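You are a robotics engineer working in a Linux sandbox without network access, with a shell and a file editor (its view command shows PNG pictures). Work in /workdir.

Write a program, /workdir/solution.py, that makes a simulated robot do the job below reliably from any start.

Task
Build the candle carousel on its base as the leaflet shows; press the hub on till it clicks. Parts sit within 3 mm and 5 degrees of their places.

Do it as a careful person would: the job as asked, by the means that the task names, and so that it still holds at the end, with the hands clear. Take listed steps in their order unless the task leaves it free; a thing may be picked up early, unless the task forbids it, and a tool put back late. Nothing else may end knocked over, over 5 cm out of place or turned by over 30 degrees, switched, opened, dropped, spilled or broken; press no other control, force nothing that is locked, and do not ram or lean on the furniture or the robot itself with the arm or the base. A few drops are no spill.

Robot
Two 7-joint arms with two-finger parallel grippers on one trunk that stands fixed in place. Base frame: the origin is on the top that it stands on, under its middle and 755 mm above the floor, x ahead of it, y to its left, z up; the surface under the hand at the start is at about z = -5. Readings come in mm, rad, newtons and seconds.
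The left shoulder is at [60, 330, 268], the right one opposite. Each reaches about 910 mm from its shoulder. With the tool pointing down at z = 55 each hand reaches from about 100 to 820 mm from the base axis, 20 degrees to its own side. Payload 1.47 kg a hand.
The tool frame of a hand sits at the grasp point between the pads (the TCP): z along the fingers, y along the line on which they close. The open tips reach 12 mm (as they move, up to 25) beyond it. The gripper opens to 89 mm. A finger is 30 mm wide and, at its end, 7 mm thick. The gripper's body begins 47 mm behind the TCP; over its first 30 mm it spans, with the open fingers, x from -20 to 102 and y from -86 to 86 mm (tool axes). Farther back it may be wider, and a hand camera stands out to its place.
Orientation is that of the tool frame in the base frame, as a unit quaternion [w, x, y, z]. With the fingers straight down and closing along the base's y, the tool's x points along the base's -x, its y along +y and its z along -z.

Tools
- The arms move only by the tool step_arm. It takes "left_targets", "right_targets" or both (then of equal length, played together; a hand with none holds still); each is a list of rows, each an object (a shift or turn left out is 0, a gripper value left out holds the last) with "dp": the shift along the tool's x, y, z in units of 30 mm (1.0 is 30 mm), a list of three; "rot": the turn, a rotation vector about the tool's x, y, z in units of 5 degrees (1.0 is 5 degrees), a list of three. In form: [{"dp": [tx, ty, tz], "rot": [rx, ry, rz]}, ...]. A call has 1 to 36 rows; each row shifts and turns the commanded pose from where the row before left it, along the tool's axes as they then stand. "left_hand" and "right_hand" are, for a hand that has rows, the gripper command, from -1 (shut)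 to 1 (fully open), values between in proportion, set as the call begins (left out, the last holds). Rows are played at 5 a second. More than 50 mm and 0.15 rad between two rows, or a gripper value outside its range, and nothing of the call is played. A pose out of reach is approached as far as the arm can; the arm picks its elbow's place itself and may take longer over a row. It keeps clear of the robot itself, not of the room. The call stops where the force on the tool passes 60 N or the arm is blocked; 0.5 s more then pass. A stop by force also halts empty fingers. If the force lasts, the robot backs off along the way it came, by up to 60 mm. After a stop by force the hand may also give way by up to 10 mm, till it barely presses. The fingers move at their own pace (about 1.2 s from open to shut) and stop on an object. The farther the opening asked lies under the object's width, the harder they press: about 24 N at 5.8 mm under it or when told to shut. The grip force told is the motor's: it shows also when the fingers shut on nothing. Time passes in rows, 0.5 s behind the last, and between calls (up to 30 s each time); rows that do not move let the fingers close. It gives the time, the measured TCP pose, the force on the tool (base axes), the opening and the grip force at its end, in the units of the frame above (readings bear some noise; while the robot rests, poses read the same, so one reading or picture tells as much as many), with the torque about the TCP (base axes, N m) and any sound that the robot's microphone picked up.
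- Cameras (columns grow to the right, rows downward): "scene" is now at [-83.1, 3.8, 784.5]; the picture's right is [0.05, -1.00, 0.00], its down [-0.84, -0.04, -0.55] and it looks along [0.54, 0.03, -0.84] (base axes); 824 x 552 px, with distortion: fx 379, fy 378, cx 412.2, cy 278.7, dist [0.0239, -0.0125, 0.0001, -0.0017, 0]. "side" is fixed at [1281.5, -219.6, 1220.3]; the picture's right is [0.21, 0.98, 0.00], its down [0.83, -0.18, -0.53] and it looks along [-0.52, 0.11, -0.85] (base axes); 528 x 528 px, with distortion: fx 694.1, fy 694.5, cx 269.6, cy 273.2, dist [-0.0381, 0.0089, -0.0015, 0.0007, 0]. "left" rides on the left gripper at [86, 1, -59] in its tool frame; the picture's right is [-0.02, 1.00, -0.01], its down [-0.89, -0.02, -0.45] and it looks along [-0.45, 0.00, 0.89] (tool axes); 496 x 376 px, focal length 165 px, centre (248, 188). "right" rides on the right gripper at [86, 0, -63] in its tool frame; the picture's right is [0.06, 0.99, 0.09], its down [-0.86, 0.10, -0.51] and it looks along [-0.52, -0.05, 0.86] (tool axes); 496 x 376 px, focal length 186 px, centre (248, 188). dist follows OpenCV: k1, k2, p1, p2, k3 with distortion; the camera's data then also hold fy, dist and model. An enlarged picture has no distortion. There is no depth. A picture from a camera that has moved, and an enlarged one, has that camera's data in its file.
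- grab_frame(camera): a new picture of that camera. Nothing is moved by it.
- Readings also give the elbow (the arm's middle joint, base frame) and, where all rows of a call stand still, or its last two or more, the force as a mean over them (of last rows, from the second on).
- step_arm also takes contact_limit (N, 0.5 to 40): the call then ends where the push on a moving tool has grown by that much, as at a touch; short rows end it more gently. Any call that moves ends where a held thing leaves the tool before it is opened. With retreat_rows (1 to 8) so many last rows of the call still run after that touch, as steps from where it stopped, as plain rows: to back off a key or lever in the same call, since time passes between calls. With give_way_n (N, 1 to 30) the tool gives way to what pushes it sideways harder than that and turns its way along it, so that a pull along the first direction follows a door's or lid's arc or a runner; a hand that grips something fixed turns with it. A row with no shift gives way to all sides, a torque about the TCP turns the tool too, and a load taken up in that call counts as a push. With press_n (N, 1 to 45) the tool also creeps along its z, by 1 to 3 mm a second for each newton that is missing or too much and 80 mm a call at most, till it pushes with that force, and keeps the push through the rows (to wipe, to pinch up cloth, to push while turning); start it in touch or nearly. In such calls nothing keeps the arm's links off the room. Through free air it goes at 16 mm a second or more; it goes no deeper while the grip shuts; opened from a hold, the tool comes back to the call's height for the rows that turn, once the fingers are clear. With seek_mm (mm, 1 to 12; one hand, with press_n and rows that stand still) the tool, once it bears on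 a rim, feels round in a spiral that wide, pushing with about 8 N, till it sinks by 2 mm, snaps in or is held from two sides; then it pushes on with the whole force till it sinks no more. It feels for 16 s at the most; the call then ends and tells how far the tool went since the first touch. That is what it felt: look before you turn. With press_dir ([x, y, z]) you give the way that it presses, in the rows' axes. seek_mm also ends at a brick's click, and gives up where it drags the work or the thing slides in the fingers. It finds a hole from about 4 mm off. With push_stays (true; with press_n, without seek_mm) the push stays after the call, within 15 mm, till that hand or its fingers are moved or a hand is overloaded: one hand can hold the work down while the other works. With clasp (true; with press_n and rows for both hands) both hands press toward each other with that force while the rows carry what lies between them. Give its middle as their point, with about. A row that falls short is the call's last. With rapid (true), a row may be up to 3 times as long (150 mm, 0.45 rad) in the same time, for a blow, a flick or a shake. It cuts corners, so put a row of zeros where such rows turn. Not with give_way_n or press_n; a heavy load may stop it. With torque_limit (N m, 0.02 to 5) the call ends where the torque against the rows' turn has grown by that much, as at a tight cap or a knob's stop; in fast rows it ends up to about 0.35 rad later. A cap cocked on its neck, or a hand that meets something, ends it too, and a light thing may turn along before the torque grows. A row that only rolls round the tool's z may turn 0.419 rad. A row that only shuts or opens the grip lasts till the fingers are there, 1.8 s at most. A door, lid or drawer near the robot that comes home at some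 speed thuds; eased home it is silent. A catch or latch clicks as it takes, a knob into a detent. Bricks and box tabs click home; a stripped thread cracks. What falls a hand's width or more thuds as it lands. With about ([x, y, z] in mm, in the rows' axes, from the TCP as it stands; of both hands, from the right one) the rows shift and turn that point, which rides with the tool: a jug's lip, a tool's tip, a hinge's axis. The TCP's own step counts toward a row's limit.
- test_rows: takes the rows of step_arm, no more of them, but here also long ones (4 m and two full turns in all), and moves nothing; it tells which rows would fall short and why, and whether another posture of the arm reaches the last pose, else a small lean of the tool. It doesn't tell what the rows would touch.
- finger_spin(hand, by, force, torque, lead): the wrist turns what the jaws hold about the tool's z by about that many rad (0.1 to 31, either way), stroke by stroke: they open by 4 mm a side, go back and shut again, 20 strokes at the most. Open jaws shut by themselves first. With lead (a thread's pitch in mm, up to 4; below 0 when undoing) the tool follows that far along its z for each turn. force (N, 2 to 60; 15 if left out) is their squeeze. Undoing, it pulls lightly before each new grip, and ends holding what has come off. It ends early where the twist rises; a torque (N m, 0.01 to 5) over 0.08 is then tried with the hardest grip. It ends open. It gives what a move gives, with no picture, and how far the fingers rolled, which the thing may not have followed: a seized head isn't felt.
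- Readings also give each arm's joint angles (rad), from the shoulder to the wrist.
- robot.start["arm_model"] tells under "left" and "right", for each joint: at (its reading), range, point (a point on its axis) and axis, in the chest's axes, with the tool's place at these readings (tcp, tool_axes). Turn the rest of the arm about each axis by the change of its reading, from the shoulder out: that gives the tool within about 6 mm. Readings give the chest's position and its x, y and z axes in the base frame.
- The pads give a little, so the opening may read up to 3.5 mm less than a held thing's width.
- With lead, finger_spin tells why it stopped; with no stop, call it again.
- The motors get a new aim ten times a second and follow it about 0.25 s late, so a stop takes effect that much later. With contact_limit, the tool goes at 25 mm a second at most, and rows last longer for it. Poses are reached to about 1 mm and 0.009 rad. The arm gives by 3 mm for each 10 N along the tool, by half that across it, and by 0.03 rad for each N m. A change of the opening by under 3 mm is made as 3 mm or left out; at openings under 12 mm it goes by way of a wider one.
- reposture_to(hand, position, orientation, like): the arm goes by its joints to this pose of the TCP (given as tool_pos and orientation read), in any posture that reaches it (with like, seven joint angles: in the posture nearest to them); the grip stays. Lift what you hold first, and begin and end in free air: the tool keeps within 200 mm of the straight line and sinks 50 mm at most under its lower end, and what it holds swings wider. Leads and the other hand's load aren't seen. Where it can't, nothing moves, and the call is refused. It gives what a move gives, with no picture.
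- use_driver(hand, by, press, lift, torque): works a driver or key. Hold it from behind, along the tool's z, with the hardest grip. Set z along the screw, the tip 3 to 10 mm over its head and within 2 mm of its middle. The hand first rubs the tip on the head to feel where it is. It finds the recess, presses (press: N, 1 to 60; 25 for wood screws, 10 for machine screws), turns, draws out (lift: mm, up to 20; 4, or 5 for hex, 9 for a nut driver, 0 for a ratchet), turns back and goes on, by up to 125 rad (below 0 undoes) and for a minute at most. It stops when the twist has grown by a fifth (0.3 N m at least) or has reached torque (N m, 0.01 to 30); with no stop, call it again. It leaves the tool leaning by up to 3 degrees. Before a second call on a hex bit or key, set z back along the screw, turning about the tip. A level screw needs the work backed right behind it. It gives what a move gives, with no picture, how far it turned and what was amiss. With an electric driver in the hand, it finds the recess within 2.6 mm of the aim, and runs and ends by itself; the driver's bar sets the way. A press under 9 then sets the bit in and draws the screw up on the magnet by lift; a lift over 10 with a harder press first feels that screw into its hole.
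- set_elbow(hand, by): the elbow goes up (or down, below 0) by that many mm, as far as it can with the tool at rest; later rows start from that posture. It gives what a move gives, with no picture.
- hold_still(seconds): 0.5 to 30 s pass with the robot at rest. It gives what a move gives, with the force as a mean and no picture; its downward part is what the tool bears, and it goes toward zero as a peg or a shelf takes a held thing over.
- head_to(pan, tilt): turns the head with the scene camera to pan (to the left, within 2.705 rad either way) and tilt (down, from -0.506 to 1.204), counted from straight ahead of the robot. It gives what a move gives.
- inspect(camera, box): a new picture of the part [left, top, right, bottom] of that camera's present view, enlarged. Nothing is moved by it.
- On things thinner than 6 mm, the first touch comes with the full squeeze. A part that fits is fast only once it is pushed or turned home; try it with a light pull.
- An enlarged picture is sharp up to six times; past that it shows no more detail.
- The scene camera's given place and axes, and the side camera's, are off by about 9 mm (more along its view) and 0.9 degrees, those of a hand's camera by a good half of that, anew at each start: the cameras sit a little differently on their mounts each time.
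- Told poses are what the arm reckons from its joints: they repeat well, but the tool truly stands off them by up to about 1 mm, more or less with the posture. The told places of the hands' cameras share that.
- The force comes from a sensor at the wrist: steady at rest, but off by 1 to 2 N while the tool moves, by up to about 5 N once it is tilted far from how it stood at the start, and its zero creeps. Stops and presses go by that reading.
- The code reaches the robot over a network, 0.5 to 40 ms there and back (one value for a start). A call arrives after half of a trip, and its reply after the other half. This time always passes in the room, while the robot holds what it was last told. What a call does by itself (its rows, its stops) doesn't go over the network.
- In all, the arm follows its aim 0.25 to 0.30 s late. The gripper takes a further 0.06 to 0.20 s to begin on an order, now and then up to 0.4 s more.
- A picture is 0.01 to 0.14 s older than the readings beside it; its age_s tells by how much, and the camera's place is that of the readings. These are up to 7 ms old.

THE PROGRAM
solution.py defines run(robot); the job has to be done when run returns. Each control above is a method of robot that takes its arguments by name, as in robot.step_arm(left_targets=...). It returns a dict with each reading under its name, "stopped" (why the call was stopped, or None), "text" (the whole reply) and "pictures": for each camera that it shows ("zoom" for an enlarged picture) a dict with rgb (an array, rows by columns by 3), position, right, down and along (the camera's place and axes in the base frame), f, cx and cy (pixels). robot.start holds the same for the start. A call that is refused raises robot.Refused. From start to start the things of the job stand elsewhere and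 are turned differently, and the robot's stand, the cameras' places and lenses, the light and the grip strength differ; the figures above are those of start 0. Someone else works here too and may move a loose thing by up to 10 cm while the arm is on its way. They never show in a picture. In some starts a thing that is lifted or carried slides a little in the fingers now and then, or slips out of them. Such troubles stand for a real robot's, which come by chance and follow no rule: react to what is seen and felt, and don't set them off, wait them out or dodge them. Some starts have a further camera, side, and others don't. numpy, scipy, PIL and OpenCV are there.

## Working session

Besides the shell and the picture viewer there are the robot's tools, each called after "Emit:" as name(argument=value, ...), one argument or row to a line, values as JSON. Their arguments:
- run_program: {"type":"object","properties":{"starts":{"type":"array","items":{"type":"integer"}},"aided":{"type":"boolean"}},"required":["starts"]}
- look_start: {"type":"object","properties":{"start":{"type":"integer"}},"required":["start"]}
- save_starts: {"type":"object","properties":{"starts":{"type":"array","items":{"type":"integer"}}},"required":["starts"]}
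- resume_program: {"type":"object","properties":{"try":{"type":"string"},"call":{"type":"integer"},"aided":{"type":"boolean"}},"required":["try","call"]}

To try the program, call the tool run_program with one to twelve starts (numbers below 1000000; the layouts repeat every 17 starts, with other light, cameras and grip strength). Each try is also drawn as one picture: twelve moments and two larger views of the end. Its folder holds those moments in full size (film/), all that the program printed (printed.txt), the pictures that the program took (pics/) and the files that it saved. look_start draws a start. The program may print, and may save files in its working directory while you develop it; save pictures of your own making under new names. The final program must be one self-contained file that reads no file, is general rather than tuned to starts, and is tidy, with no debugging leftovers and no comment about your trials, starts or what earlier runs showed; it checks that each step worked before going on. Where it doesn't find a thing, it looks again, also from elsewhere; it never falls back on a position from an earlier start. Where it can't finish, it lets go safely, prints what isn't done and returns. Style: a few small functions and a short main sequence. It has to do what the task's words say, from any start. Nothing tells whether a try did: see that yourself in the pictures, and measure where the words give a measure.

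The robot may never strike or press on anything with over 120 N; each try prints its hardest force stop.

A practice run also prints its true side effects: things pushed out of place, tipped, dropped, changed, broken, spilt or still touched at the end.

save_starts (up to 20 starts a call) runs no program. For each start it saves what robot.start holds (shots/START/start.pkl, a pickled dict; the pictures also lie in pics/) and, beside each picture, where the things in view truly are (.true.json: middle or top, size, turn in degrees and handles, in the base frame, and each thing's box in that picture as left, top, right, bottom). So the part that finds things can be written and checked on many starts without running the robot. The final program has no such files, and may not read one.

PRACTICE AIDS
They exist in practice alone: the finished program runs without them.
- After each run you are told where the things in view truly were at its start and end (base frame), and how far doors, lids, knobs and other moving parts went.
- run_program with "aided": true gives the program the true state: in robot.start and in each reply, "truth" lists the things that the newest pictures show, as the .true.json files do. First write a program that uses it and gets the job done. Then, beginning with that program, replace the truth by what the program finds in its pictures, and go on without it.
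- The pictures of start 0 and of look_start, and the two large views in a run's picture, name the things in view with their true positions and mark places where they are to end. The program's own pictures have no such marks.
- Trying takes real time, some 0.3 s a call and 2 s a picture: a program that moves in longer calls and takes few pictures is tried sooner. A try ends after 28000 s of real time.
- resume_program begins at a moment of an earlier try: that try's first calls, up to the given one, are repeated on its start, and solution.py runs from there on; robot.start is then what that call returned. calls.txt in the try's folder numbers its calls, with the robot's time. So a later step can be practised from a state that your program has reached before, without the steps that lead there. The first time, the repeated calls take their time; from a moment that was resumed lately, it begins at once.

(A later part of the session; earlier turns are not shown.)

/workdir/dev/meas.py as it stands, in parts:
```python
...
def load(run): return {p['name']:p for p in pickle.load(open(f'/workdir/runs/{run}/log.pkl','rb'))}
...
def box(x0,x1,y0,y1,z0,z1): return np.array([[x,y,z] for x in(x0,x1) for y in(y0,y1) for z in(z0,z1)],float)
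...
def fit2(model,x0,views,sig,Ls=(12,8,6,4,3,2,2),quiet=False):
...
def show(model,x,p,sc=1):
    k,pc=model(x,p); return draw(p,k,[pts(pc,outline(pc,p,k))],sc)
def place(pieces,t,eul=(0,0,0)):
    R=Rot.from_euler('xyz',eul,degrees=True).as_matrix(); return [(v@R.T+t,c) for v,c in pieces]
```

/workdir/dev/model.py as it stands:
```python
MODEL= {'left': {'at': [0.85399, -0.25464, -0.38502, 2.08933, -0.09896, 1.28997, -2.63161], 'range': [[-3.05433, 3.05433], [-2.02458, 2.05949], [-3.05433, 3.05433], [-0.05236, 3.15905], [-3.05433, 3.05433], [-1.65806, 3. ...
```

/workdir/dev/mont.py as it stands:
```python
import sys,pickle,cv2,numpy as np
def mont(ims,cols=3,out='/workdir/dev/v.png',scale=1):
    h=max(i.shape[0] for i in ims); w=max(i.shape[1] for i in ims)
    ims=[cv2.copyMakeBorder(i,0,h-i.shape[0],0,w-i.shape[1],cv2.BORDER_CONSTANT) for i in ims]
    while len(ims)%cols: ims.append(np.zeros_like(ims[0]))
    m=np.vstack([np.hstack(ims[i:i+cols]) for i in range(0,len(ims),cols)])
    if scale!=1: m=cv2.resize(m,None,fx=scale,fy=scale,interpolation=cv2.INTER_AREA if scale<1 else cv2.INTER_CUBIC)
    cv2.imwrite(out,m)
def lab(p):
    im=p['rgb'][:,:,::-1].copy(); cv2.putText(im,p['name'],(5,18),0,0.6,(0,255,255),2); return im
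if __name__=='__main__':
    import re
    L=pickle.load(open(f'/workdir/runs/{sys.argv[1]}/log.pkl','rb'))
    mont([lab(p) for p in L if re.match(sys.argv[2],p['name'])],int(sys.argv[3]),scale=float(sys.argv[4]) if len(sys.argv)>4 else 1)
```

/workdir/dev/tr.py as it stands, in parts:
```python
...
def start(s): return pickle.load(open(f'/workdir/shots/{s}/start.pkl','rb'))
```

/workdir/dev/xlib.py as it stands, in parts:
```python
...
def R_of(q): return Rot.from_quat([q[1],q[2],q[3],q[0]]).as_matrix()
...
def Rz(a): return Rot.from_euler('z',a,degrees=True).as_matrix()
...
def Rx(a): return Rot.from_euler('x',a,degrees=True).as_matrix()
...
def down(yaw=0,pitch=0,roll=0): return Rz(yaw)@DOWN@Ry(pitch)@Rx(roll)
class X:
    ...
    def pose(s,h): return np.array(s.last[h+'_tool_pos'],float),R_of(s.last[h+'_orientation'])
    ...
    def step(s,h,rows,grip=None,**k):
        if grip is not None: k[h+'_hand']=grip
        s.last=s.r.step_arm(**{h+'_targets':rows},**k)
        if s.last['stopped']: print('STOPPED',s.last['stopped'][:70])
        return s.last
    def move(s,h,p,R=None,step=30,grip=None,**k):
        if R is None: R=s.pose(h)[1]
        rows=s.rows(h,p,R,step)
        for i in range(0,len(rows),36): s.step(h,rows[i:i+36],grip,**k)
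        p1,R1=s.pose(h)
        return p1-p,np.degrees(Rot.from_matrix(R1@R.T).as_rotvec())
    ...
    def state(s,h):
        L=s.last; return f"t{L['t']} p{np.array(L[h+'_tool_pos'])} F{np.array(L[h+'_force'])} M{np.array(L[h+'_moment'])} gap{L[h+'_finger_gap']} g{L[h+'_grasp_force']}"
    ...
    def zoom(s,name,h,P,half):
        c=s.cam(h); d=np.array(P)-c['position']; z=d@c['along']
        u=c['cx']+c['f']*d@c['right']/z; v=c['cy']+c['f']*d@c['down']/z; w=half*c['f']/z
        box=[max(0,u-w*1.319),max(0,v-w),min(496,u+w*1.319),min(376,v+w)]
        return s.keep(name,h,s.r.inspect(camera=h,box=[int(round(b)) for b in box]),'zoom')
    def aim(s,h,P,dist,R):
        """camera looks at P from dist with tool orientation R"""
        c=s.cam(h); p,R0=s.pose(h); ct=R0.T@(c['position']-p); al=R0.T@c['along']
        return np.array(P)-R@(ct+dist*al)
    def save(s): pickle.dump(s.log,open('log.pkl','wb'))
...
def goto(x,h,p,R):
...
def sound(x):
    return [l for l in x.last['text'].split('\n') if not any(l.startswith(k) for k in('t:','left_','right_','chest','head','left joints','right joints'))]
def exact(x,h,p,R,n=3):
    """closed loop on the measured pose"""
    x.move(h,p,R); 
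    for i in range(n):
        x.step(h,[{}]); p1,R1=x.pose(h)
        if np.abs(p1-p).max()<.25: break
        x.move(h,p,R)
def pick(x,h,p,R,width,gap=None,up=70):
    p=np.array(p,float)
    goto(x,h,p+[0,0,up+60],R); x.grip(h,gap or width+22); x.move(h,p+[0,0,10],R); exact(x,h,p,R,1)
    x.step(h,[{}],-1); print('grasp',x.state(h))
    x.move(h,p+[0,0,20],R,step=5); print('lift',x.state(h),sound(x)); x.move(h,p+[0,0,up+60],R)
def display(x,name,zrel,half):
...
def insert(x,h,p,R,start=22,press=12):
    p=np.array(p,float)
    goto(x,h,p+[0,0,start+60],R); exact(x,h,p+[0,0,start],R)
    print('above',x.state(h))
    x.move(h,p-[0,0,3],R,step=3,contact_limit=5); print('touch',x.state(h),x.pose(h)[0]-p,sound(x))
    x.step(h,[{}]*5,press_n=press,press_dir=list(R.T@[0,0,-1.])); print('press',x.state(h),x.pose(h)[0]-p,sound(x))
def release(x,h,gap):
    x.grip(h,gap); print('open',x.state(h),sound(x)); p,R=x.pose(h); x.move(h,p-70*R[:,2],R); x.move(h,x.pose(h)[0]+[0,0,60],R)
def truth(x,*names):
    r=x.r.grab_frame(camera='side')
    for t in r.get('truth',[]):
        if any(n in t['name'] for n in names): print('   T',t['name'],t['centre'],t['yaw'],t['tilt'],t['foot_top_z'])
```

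```bash
cd /workdir/dev
cat > m7.py <<'E'
from meas import *
B=load('006_start0'); C=load('007_start0')
kr=np.load('kright0b.npy')
def vane(d):
    x0,x1,w,h,xa,ya,xb,yb,xc,yc,th,zc,ang,pl=d
    out=np.array([[xa,ya],[xb,yb],[xc,yc]]); out=np.vstack([out,out*[1,-1]])
    bl=np.vstack([np.c_[out,np.full(6,s*th/2)] for s in(1,-1)])@Rot.from_euler('x',ang,degrees=True).as_matrix().T+[0,0,zc]
    return [(box(x0,x1,-w,w,0,h),'w'),(bl,'w'),(box(-5.3,5.3,-3.3,3.3,-pl,0),'w')]
V=[p for n,p in C.items() if n.startswith('vane')]+[p for n,p in B.items() if n.startswith('vane')]
print([p['name'] for p in V])
def model(x,p):
    pc=place(vane(x[6:]),x[:3],x[3:6]); return kr,pc+place([(box(-13,13,-13,13,-16,-1),'occ')],x[:3],(0,0,x[5]))
def model(x,p): return kr,place(vane(x[6:])[:2],x[:3],x[3:6])
# first guess from the top view
p=C['vane0']
for uv in ((473,200),(272,183),(88,73),(50,97),(15,220),(40,257)): pass
best=None
for ang in (30,-30):
    x0=[577,-370,23,0,3,-60,-7,38,5.5,11,36,6,92,26,100,19,3,5.5,ang,14]
    x=fit2(model,x0,V,[3,3,3,1,3,3,.01]+[3]*12+[.01],Ls=(20,16,12,10,8,6,4,3,2,2)); print(x[:6],'x0,x1,w,h,xa,ya,xb,yb,xc,yc,th,zc,ang,pl',x[6:])
    mont([show(model,x,p) for p in V[:6]],3,out=f'v{ang}.png')
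E
python3 m7.py
```

```text
['vane0', 'vane1', 'vane2', 'vane3', 'vane4', 'vane0', 'vane1', 'vane2', 'vane4']
median res 0.136
[ 575.78 -371.26   23.98    0.12    3.43  -59.39] x0,x1,w,h,xa,ya,xb,yb,xc,yc,th,zc,ang,pl [ -7.    39.6    5.75  11.61 -81.35  16.87  94.16  23.93 100.01  17.97   3.1    6.93  32.57  14.  ]
median res 0.189
[ 576.47 -371.15   24.57    0.24    3.04  -59.9 ] x0,x1,w,h,xa,ya,xb,yb,xc,yc,th,zc,ang,pl [ -7.    38.66   5.97  11.14  38.27   5.18  88.66  20.51  97.02   6.19  19.06   5.85 -14.72  14.  ]
```

```bash
cd /workdir/dev; cat >> m7.py <<'E'
E
python3 - <<'E'
import re
s=open('/workdir/dev/m7.py').read()
s=s[:s.index('best=None')]+'''
x0=[575.8,-371.3,24,0.1,3.4,-59.4,-7,39.6,5.75,11.6,38,6.5,94,24,100,18,3,6.9,32.5,14]
x=fit2(model,x0,V,[3,3,3,1,3,3,.01,1,1,1,.01]+[1]*8+[.01],Ls=(6,4,3,3,2,2)); print(x[:6],'x0,x1,w,h,xa,ya,xb,yb,xc,yc,th,zc,ang,pl',x[6:])
mont([show(model,x,p) for p in V[:6]],3)
'''
open('/workdir/dev/m7.py','w').write(s)
E
python3 m7.py
```

```text
['vane0', 'vane1', 'vane2', 'vane3', 'vane4', 'vane0', 'vane1', 'vane2', 'vane4']
median res 0.405
[ 576.47 -371.12   24.6     0.22    3.17  -59.97] x0,x1,w,h,xa,ya,xb,yb,xc,yc,th,zc,ang,pl [-7.   39.36  5.96 11.16 38.    8.06 92.11 25.75 99.94 17.51  2.12  5.96 30.31 14.  ]
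```

View /workdir/dev/v.png

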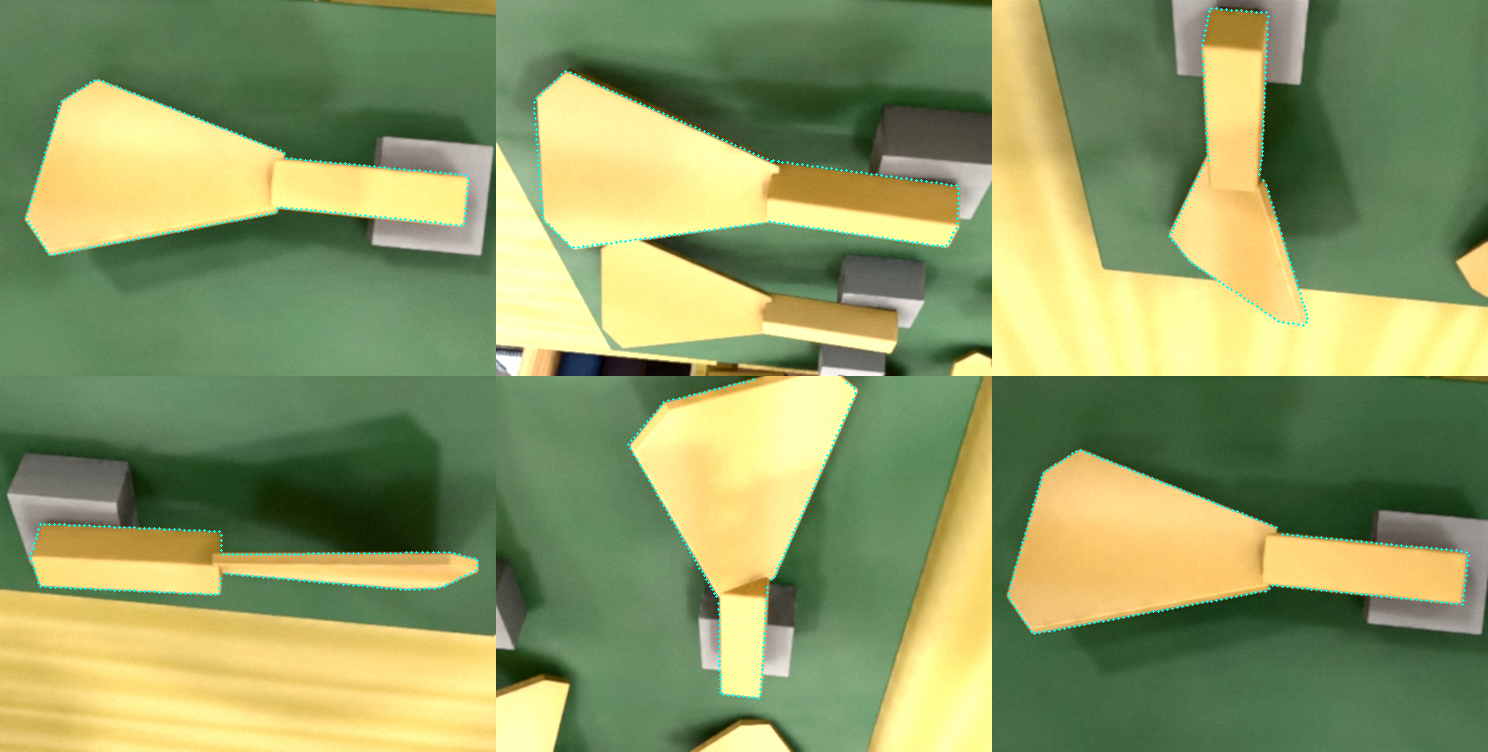

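```bash
cd /workdir/dev
cat > e7.py <<'E'
def run(robot):
    robot.start.setdefault('arm_model',MODEL)
    x=X(robot); h='left'; B=np.array([455.5,-77.5,37.3]); a=-58.8
    goto(x,'right',[400,-450,330],down(-20))
    u=Rz(a)@[1,0,0]; v=Rz(a)@[0,1,0]
    for i,(P,s,yaw) in enumerate((([442.8,150.5,41.5],1,211.2),([375,235.4,41.5],-1,31.2))):
        pick(x,h,P,down(31),38,up=150)
        if i==0: display(x,'tea',-25,35)
        T=B+74.2*s*v+[0,0,34.5-9]; goto(x,h,T+[0,0,170],down(yaw)); insert(x,h,T,down(yaw),start=16,press=5); release(x,h,50); x.move(h,x.pose(h)[0]+[0,0,50]); truth(x,'tea')
    for i,(P,s) in enumerate((([325.5,22,126.6],1),([290.3,83,126.6],-1))):
        pick(x,h,P,down(211),16,up=150)
        if i==0: display(x,'post',-55,70)
        T=B+70*s*u+[0,0,103.6]; yaw=a+180*(s>0)+(0 if s>0 else 40); goto(x,h,T+[0,0,170],down(yaw)); insert(x,h,T,down(yaw),start=16,press=10); release(x,h,30); x.move(h,x.pose(h)[0]+[0,0,50]); truth(x,'post')
    pick(x,h,[486.8,179.6,40.8],down(120.2),24,up=190)
    display(x,'beam',-20,75)
    T=B+[0,0,126.5]; goto(x,h,T+[0,0,130],down(a+180)); insert(x,h,T,down(a+180),start=44,press=10); release(x,h,40); truth(x,'beam','post','turn')
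    pick(x,h,[400.9,342,51],down(89.3),17,up=190)
    display(x,'hub',-25,45)
    T=B+[0,0,113+44]; goto(x,h,T+[0,0,130],down(a+180)); exact(x,h,T+[0,0,32],down(a+180))
    x.move(h,T,down(a+180),step=3,contact_limit=4); print('touch',x.state(h),x.pose(h)[0]-T,sound(x)); truth(x,'hub')
    for f in (6,12,20,28,36,44):
        x.step(h,[{}]*5,press_n=f); print('press',f,x.state(h),x.pose(h)[0]-T,sound(x)); truth(x,'hub')
    release(x,h,40); truth(x,'hub','beam','turn')
    goto(x,h,[380,420,330],down(30)); h='right'
    R=down(-60); O=np.array([576.5,-371.1,24.6]); P=O+Rz(-60)@[24,0,25.5]
    pick(x,h,P,R,12,up=200)
    C=np.array([520,-30,300.]); goto(x,h,C,down(0)); x.last=robot.hold_still(seconds=.5); x.zoom('vaneown',h,C+[0,0,-20],60)
    Rl=down(-90,-63); goto(x,'left',x.aim('left',C+[0,0,-25],230,Rl),Rl)
    for k,R in (('a',down(0)),('b',down(-90)),('c',Rx(50)@down(0))):
        x.move(h,C,R); x.last=robot.hold_still(seconds=.5); p=x.zoom('vane'+k,'left',C+R@[0,0,25],50); p['other']=x.pose(h)
    x.move(h,C,down(0)); goto(x,'left',[380,420,330],down(30))
    x.save()
E
cat xlib.py model.py e7.py > ../solution.py
```

```text
(no output)
```

Emit:
resume_program(
  try="011_start0",
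  call=74,
  aided=true,
)

```text
start 0: the program crashed; ended at 118 s after 11 calls; force stops 0; side effects: car light0 is still touched; picture: runs/012_start0/film.png
truly, at the start (base frame, mm): carousel base middle [454.0, -78.0, 31.0], turned -59.0 degrees; carousel turntable middle [232.0, 214.0, 75.0], turned -160.0 degrees; carousel fir middle [386.0, 57.0, 48.0], turned 120.0 degrees; carousel snowman middle [351.0, 118.0, 43.0], turned 120.0 degrees; tealight middle [442.0, 150.0, 18.0], turned -94.0 degrees; carousel post middle [325.0, 22.0, 73.0], turned 120.0 degrees; tealight middle [374.0, 235.0, 18.0], turned 17.0 degrees; carousel post middle [290.0, 83.0, 73.0], turned 120.0 degrees; carousel beam middle [486.0, 179.0, 20.0], turned -60.0 degrees; carousel vane middle [683.0, -195.0, 25.0], turned -60.0 degrees; carousel vane middle [605.0, -240.0, 25.0], turned -60.0 degrees; carousel vane middle [495.0, -276.0, 13.0], turned -15.0 degrees; carousel vane middle [780.0, -277.0, 15.0], turned 148.0 degrees; carousel vane middle [678.0, -365.0, 25.0], turned -60.0 degrees; carousel vane middle [600.0, -411.0, 25.0], turned -60.0 degrees; vane hub middle [400.0, 341.0, 32.0], turned -91.0 degrees
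truly, at the end (base frame, mm): carousel base middle [455.0, -78.0, 31.0], turned -59.0 degrees; carousel turntable middle [454.0, -78.0, 107.0], turned 120.0 degrees; carousel fir middle [472.0, -107.0, 77.0], turned 66.0 degrees; carousel snowman middle [437.0, -49.0, 72.0], turned -138.0 degrees; tealight middle [519.0, 29.0, 227.0], turned -125.0 degrees; carousel post middle [325.0, 22.0, 73.0], turned 120.0 degrees; tealight middle [374.0, 235.0, 18.0], turned 17.0 degrees; carousel post middle [290.0, 83.0, 73.0], turned 120.0 degrees; carousel beam middle [486.0, 179.0, 20.0], turned -60.0 degrees; carousel vane middle [683.0, -195.0, 24.0], turned -60.0 degrees; carousel vane middle [605.0, -240.0, 24.0], turned -60.0 degrees; carousel vane middle [495.0, -276.0, 13.0], turned -15.0 degrees; carousel vane middle [780.0, -277.0, 15.0], turned 148.0 degrees; carousel vane middle [678.0, -365.0, 24.0], turned -60.0 degrees; carousel vane middle [600.0, -411.0, 24.0], turned -60.0 degrees; vane hub middle [400.0, 341.0, 32.0], turned -91.0 degrees
grasp t112.6 p[442.6 150.6  41.5] F[ 0.   0.3 -0.2] M[-0.03  0.    0.  ] gap36.9 g22.7
lift t114.2 p[443.1 150.2  61.3] F[ 0.1  0.2 -0.6] M[-0.03  0.02  0.  ] gap36.9 g23.2 []
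Traceback (most recent call last):
  File "solution.py", line 137, in run
    if i==0: display(x,'tea',-25,35)
             ~~~~~~~^^^^^^^^^^^^^^^^
  File "solution.py", line 110, in display
    x.zoom(name+'own','left',C,half*.8)
    ~~~~~~^^^^^^^^^^^^^^^^^^^^^^^^^^^^^
  File "solution.py", line 51, in zoom
    c=s.cam(h); d=np.array(P)-c['position']; z=d@c['along']
  File "solution.py", line 47, in cam
    c=s.r.start['pictures'][h]; p0=np.array(s.r.start[h+'_tool_pos']);R0=R_of(s.r.start[h+'_orientation'])
      ~~~~~~~~~~~~~~~~~~~~~^^^
KeyError: 'left'
```

```bash
cd /workdir/dev; python3 - <<'E'
s=open('xlib.py').read()
s=s.replace("""        c=s.r.start['pictures'][h]; p0=np.array(s.r.start[h+'_tool_pos']);R0=R_of(s.r.start[h+'_orientation'])
""","""        if not hasattr(s,'c'+h): setattr(s,'c'+h,(s.r.grab_frame(camera=h)['pictures'][h],*s.pose(h)))
        c,p0,R0=getattr(s,'c'+h)
""")
open('xlib.py','w').write(s)
E
cat xlib.py model.py e7.py > ../solution.py
```

```text
(no output)
```

Emit:
resume_program(
  try="011_start0",
  call=74,
  aided=true,
)

```text
start 0: the program ran to its end; ended at 461 s after 240 calls; force stops 0; side effects: car vane5 is still touched; picture: runs/013_start0/film.png
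truly, at the start (base frame, mm): carousel base middle [454.0, -78.0, 31.0], turned -59.0 degrees; carousel turntable middle [232.0, 214.0, 75.0], turned -160.0 degrees; carousel fir middle [386.0, 57.0, 48.0], turned 120.0 degrees; carousel snowman middle [351.0, 118.0, 43.0], turned 120.0 degrees; tealight middle [442.0, 150.0, 18.0], turned -94.0 degrees; carousel post middle [325.0, 22.0, 73.0], turned 120.0 degrees; tealight middle [374.0, 235.0, 18.0], turned 17.0 degrees; carousel post middle [290.0, 83.0, 73.0], turned 120.0 degrees; carousel beam middle [486.0, 179.0, 20.0], turned -60.0 degrees; carousel vane middle [683.0, -195.0, 25.0], turned -60.0 degrees; carousel vane middle [605.0, -240.0, 25.0], turned -60.0 degrees; carousel vane middle [495.0, -276.0, 13.0], turned -15.0 degrees; carousel vane middle [780.0, -277.0, 15.0], turned 148.0 degrees; carousel vane middle [678.0, -365.0, 25.0], turned -60.0 degrees; carousel vane middle [600.0, -411.0, 25.0], turned -60.0 degrees; vane hub middle [400.0, 341.0, 32.0], turned -91.0 degrees
truly, at the end (base frame, mm): carousel base middle [455.0, -78.0, 31.0], turned -59.0 degrees; carousel turntable middle [455.0, -78.0, 107.0], turned 120.0 degrees; carousel fir middle [472.0, -108.0, 77.0], turned 66.0 degrees; carousel snowman middle [438.0, -49.0, 72.0], turned -138.0 degrees; tealight middle [519.0, -40.0, 36.0], turned 87.0 degrees; carousel post middle [491.0, -138.0, 87.0], turned 30.0 degrees; tealight middle [391.0, -117.0, 36.0], turned 19.0 degrees; carousel post middle [418.0, -19.0, 87.0], turned -109.0 degrees; carousel beam middle [455.0, -78.0, 143.0], turned -59.0 degrees; carousel vane middle [683.0, -195.0, 24.0], turned -60.0 degrees; carousel vane middle [605.0, -240.0, 24.0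], turned -60.0 degrees; carousel vane middle [495.0, -276.0, 13.0], turned -15.0 degrees; carousel vane middle [780.0, -276.0, 15.0], turned 148.0 degrees; carousel vane middle [678.0, -365.0, 24.0], turned -60.0 degrees; carousel vane middle [542.0, -30.0, 276.0], turned -2.0 degrees; vane hub middle [455.0, -78.0, 185.0], turned -59.0 degrees
8  0.4] []
press t344.0 p[456.7 -78.8 164.2] F[-0.4  1.2  9.2] M[0.12 0.17 0.01] gap24.0 g23.7 [ 1.2 -1.3  0.4] []
open t345.5 p[456.6 -78.6 164.2] F[ 0.6  0.1 -0.4] M[0.   0.08 0.01] gap39.9 g0.1 []
   T carousel turntable [455.0, -78.0, 107.0] 120.0 0 [39.0, 175.0]
   T carousel post [491.0, -138.0, 87.0] 30.0 0 [25.0, 149.0]
   T carousel post [418.0, -18.0, 87.0] -109.0 0 [25.0, 149.0]
   T carousel beam [455.0, -78.0, 143.0] -59.0 0 [137.0, 149.0]
grasp t357.1 p[401.9 341.4  51.1] F[ 0.2 -0.2 -0.1] M[0.05 0.06 0.01] gap16.8 g24.4
lift t358.4 p[400.5 342.1  71.1] F[ 0.2  0.2 -1.1] M[-0.01  0.03  0.  ] gap16.8 g23.9 []
STOPPED stopped in row 9 (left hand): the force on the tool changed by as much
touch t401.6 p[456.  -78.  204.8] F[ 0.4 -0.4  0.2] M[0.04 0.08 0.01] gap16.8 g24.5 [ 0.5 -0.5 10.5] ["stopped in row 9 (left hand): the force on the tool changed by as much as was asked; the commanded pose now lies on the row's line, as far along as the tool got"]
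   T vane hub [455.0, -78.0, 186.0] -59.0 0 [161.0, 211.0]
press 6 t403.1 p[456.4 -78.  204.8] F[-0.7  0.4  5.5] M[0.07 0.17 0.  ] gap16.8 g24.2 [ 0.9 -0.5 10.5] []
   T vane hub [456.0, -78.0, 186.0] -59.0 0 [161.0, 211.0]
press 12 t404.7 p[457.  -79.4 204.8] F[-0.6  1.2 11.5] M[0.06 0.14 0.  ] gap16.8 g24.2 [ 1.5 -1.9 10.5] []
   T vane hub [456.0, -80.0, 186.0] -59.0 1 [160.0, 211.0]
press 20 t406.2 p[457.3 -79.7 203.1] F[-1.4  1.4 19. ] M[0.12 0.23 0.  ] gap16.8 g23.8 [ 1.8 -2.2  8.8] []
   T vane hub [457.0, -80.0, 186.0] -59.0 1 [160.0, 211.0]
press 28 t407.8 p[458.  -80.5 202.2] F[-3.8  3.9 28.1] M[0.31 0.49 0.  ] gap16.8 g24.1 [ 2.5 -3.   7.9] ['heard: snap']
   T vane hub [457.0, -81.0, 185.0] -59.0 1 [159.0, 211.0]
press 36 t409.4 p[458.  -80.6 202.2] F[-4.7  4.8 34.7] M[0.46 0.61 0.  ] gap16.8 g23.9 [ 2.5 -3.1  7.9] []
   T vane hub [457.0, -81.0, 185.0] -59.0 1 [159.0, 211.0]
press 44 t410.9 p[458.7 -81.2 202. ] F[-7.   6.8 43.2] M[0.73 0.81 0.01] gap16.8 g23.9 [ 3.2 -3.7  7.7] []
   T vane hub [458.0, -82.0, 185.0] -59.0 2 [159.0, 211.0]
open t412.9 p[458.1 -80.6 202. ] F[ 0.5 -0.3 -0.2] M[0.05 0.08 0.  ] gap39.9 g0.0 []
   T carousel turntable [455.0, -78.0, 107.0] 120.0 0 [39.0, 175.0]
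   T carousel beam [455.0, -78.0, 143.0] -59.0 0 [137.0, 149.0]
   T vane hub [455.0, -78.0, 185.0] -59.0 0 [160.0, 210.0]
grasp t428.3 p[ 588.3 -392.    50. ] F[-1.6 -0.4 -0.4] M[ 0.   -0.09  0.02] gap13.5 g23.9
lift t429.8 p[ 588.3 -391.9   69.7] F[-0.9 -0.3 -0.8] M[ 0.04 -0.14 -0.01] gap13.5 g24.1 []
```

```bash
cd /workdir/dev; grep -v STOPPED ../runs/013_start0/printed.txt | sed 's/\["stopped.*//' | head -38 | grep -v lift; python3 mont.py 013_start0 'tea(own|b|c)|post(own|a|c)|beam(own|c)|hub(own|c)|vane' 4 .8
```

```text
grasp t112.6 p[442.6 150.6  41.5] F[ 0.   0.3 -0.2] M[-0.03  0.    0.  ] gap36.9 g22.7
above t155.1 p[518.4 -39.5  79.1] F[ 0.1  0.  -0.4] M[0.   0.03 0.  ] gap36.9 g23.3
touch t157.4 p[518.6 -38.9  62.3] F[0.2 0.  0.4] M[0.03 0.05 0.  ] gap36.9 g23.2 [-0.37  0.16 -0.5 ] 
press t158.9 p[519.1 -39.3  62.3] F[-1.6  0.5  4.8] M[0.07 0.09 0.03] gap36.9 g22.8 [ 0.13 -0.24 -0.5 ] []
open t160.5 p[519.1 -39.3  62.2] F[ 0.1 -0.1 -0.2] M[0.02 0.02 0.01] gap49.5 g0.0 []
   T tealight [518.0, -40.0, 36.0] 87.0 0 [25.0, 46.0]
   T tealight [374.0, 235.0, 18.0] 17.0 0 [7.0, 29.0]
grasp t175.1 p[374.8 235.6  40.9] F[0.3 0.1 0.2] M[0.01 0.03 0.  ] gap36.9 g23.5
above t184.4 p[ 392.  -115.7   78.9] F[ 0.3 -0.1 -0.6] M[0.02 0.05 0.01] gap36.9 g24.1
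touch t186.7 p[ 392.6 -115.7   62.4] F[ 0.2 -0.4  0.3] M[0.06 0.03 0.  ] gap36.9 g23.8 [ 0.57  0.24 -0.4 ] 
press t188.2 p[ 393.  -116.1   62.4] F[-1.2  1.6  5.3] M[ 0.1   0.06 -0.01] gap36.9 g24.1 [ 0.97 -0.16 -0.4 ] []
open t189.8 p[ 392.9 -116.    62.3] F[ 0.1 -0.2  0. ] M[0.04 0.03 0.  ] gap49.5 g0.0 []
   T tealight [518.0, -40.0, 36.0] 87.0 0 [25.0, 46.0]
   T tealight [391.0, -117.0, 36.0] 19.0 0 [25.0, 46.0]
grasp t203.6 p[325.8  22.  127.4] F[ 0.3 -0.5 -0.4] M[0.08 0.05 0.  ] gap15.9 g23.8
above t248.2 p[ 492.5 -137.2  157.2] F[ 0.4  0.  -0.5] M[0.01 0.06 0.  ] gap15.9 g24.1
touch t250.4 p[ 492.3 -138.   141.9] F[ 0.7 -0.4 -0.1] M[-0.02  0.05  0.  ] gap15.9 g23.9 [ 0.54 -0.62  1.  ] 
press t252.0 p[ 493.4 -139.7  141.8] F[-0.7  0.8  9.8] M[0.05 0.12 0.  ] gap15.9 g23.7 [ 1.64 -2.32  0.9 ] []
open t253.6 p[ 493.3 -139.6  141.7] F[ 0.3 -0.2 -0.6] M[0.04 0.04 0.  ] gap29.7 g0.0 []
   T carousel post [491.0, -138.0, 87.0] 30.0 0 [25.0, 149.0]
   T carousel post [290.0, 83.0, 73.0] 120.0 0 [11.0, 135.0]
grasp t265.8 p[290.3  83.  126.8] F[ 0.4 -0.1 -0.4] M[0.03 0.07 0.  ] gap15.9 g24.0
above t278.7 p[419.  -17.8 156.7] F[ 0.   0.1 -0.4] M[-0.01 -0.01  0.  ] gap15.9 g24.1
touch t280.9 p[419.9 -18.6 141.5] F[0.2 0.  0. ] M[0.03 0.02 0.  ] gap15.9 g23.9 [ 0.66 -0.98  0.6 ] 
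press t282.5 p[421.  -19.3 141.3] F[-0.5  0.9 10.1] M[ 0.14  0.02 -0.01] gap15.9 g24.5 [ 1.76 -1.68  0.4 ] []
open t284.0 p[420.8 -19.1 141.2] F[ 0.1  0.  -0.5] M[0.02 0.01 0.  ] gap29.7 g0.0 []
   T carousel post [491.0, -138.0, 87.0] 30.0 0 [25.0, 149.0]
   T carousel post [418.0, -18.0, 87.0] -109.0 0 [25.0, 149.0]
grasp t296.3 p[486.7 179.6  41. ] F[ 0.2 -0.1 -0.6] M[ 0.05  0.02 -0.01] gap24.0 g23.5
above t338.7 p[456.1 -77.5 207.6] F[ 0.3 -0.4 -0.5] M[0.08 0.05 0.  ] gap24.0 g24.3
touch t342.4 p[456.3 -78.3 164.2] F[0.1 0.7 4.1] M[0.1  0.18 0.01] gap24.0 g23.9 [ 0.8 -0.8  0.4] []
press t344.0 p[456.7 -78.8 164.2] F[-0.4  1.2  9.2] M[0.12 0.17 0.01] gap24.0 g23.7 [ 1.2 -1.3  0.4] []
open t345.5 p[456.6 -78.6 164.2] F[ 0.6  0.1 -0.4] M[0.   0.08 0.01] gap39.9 g0.1 []
```

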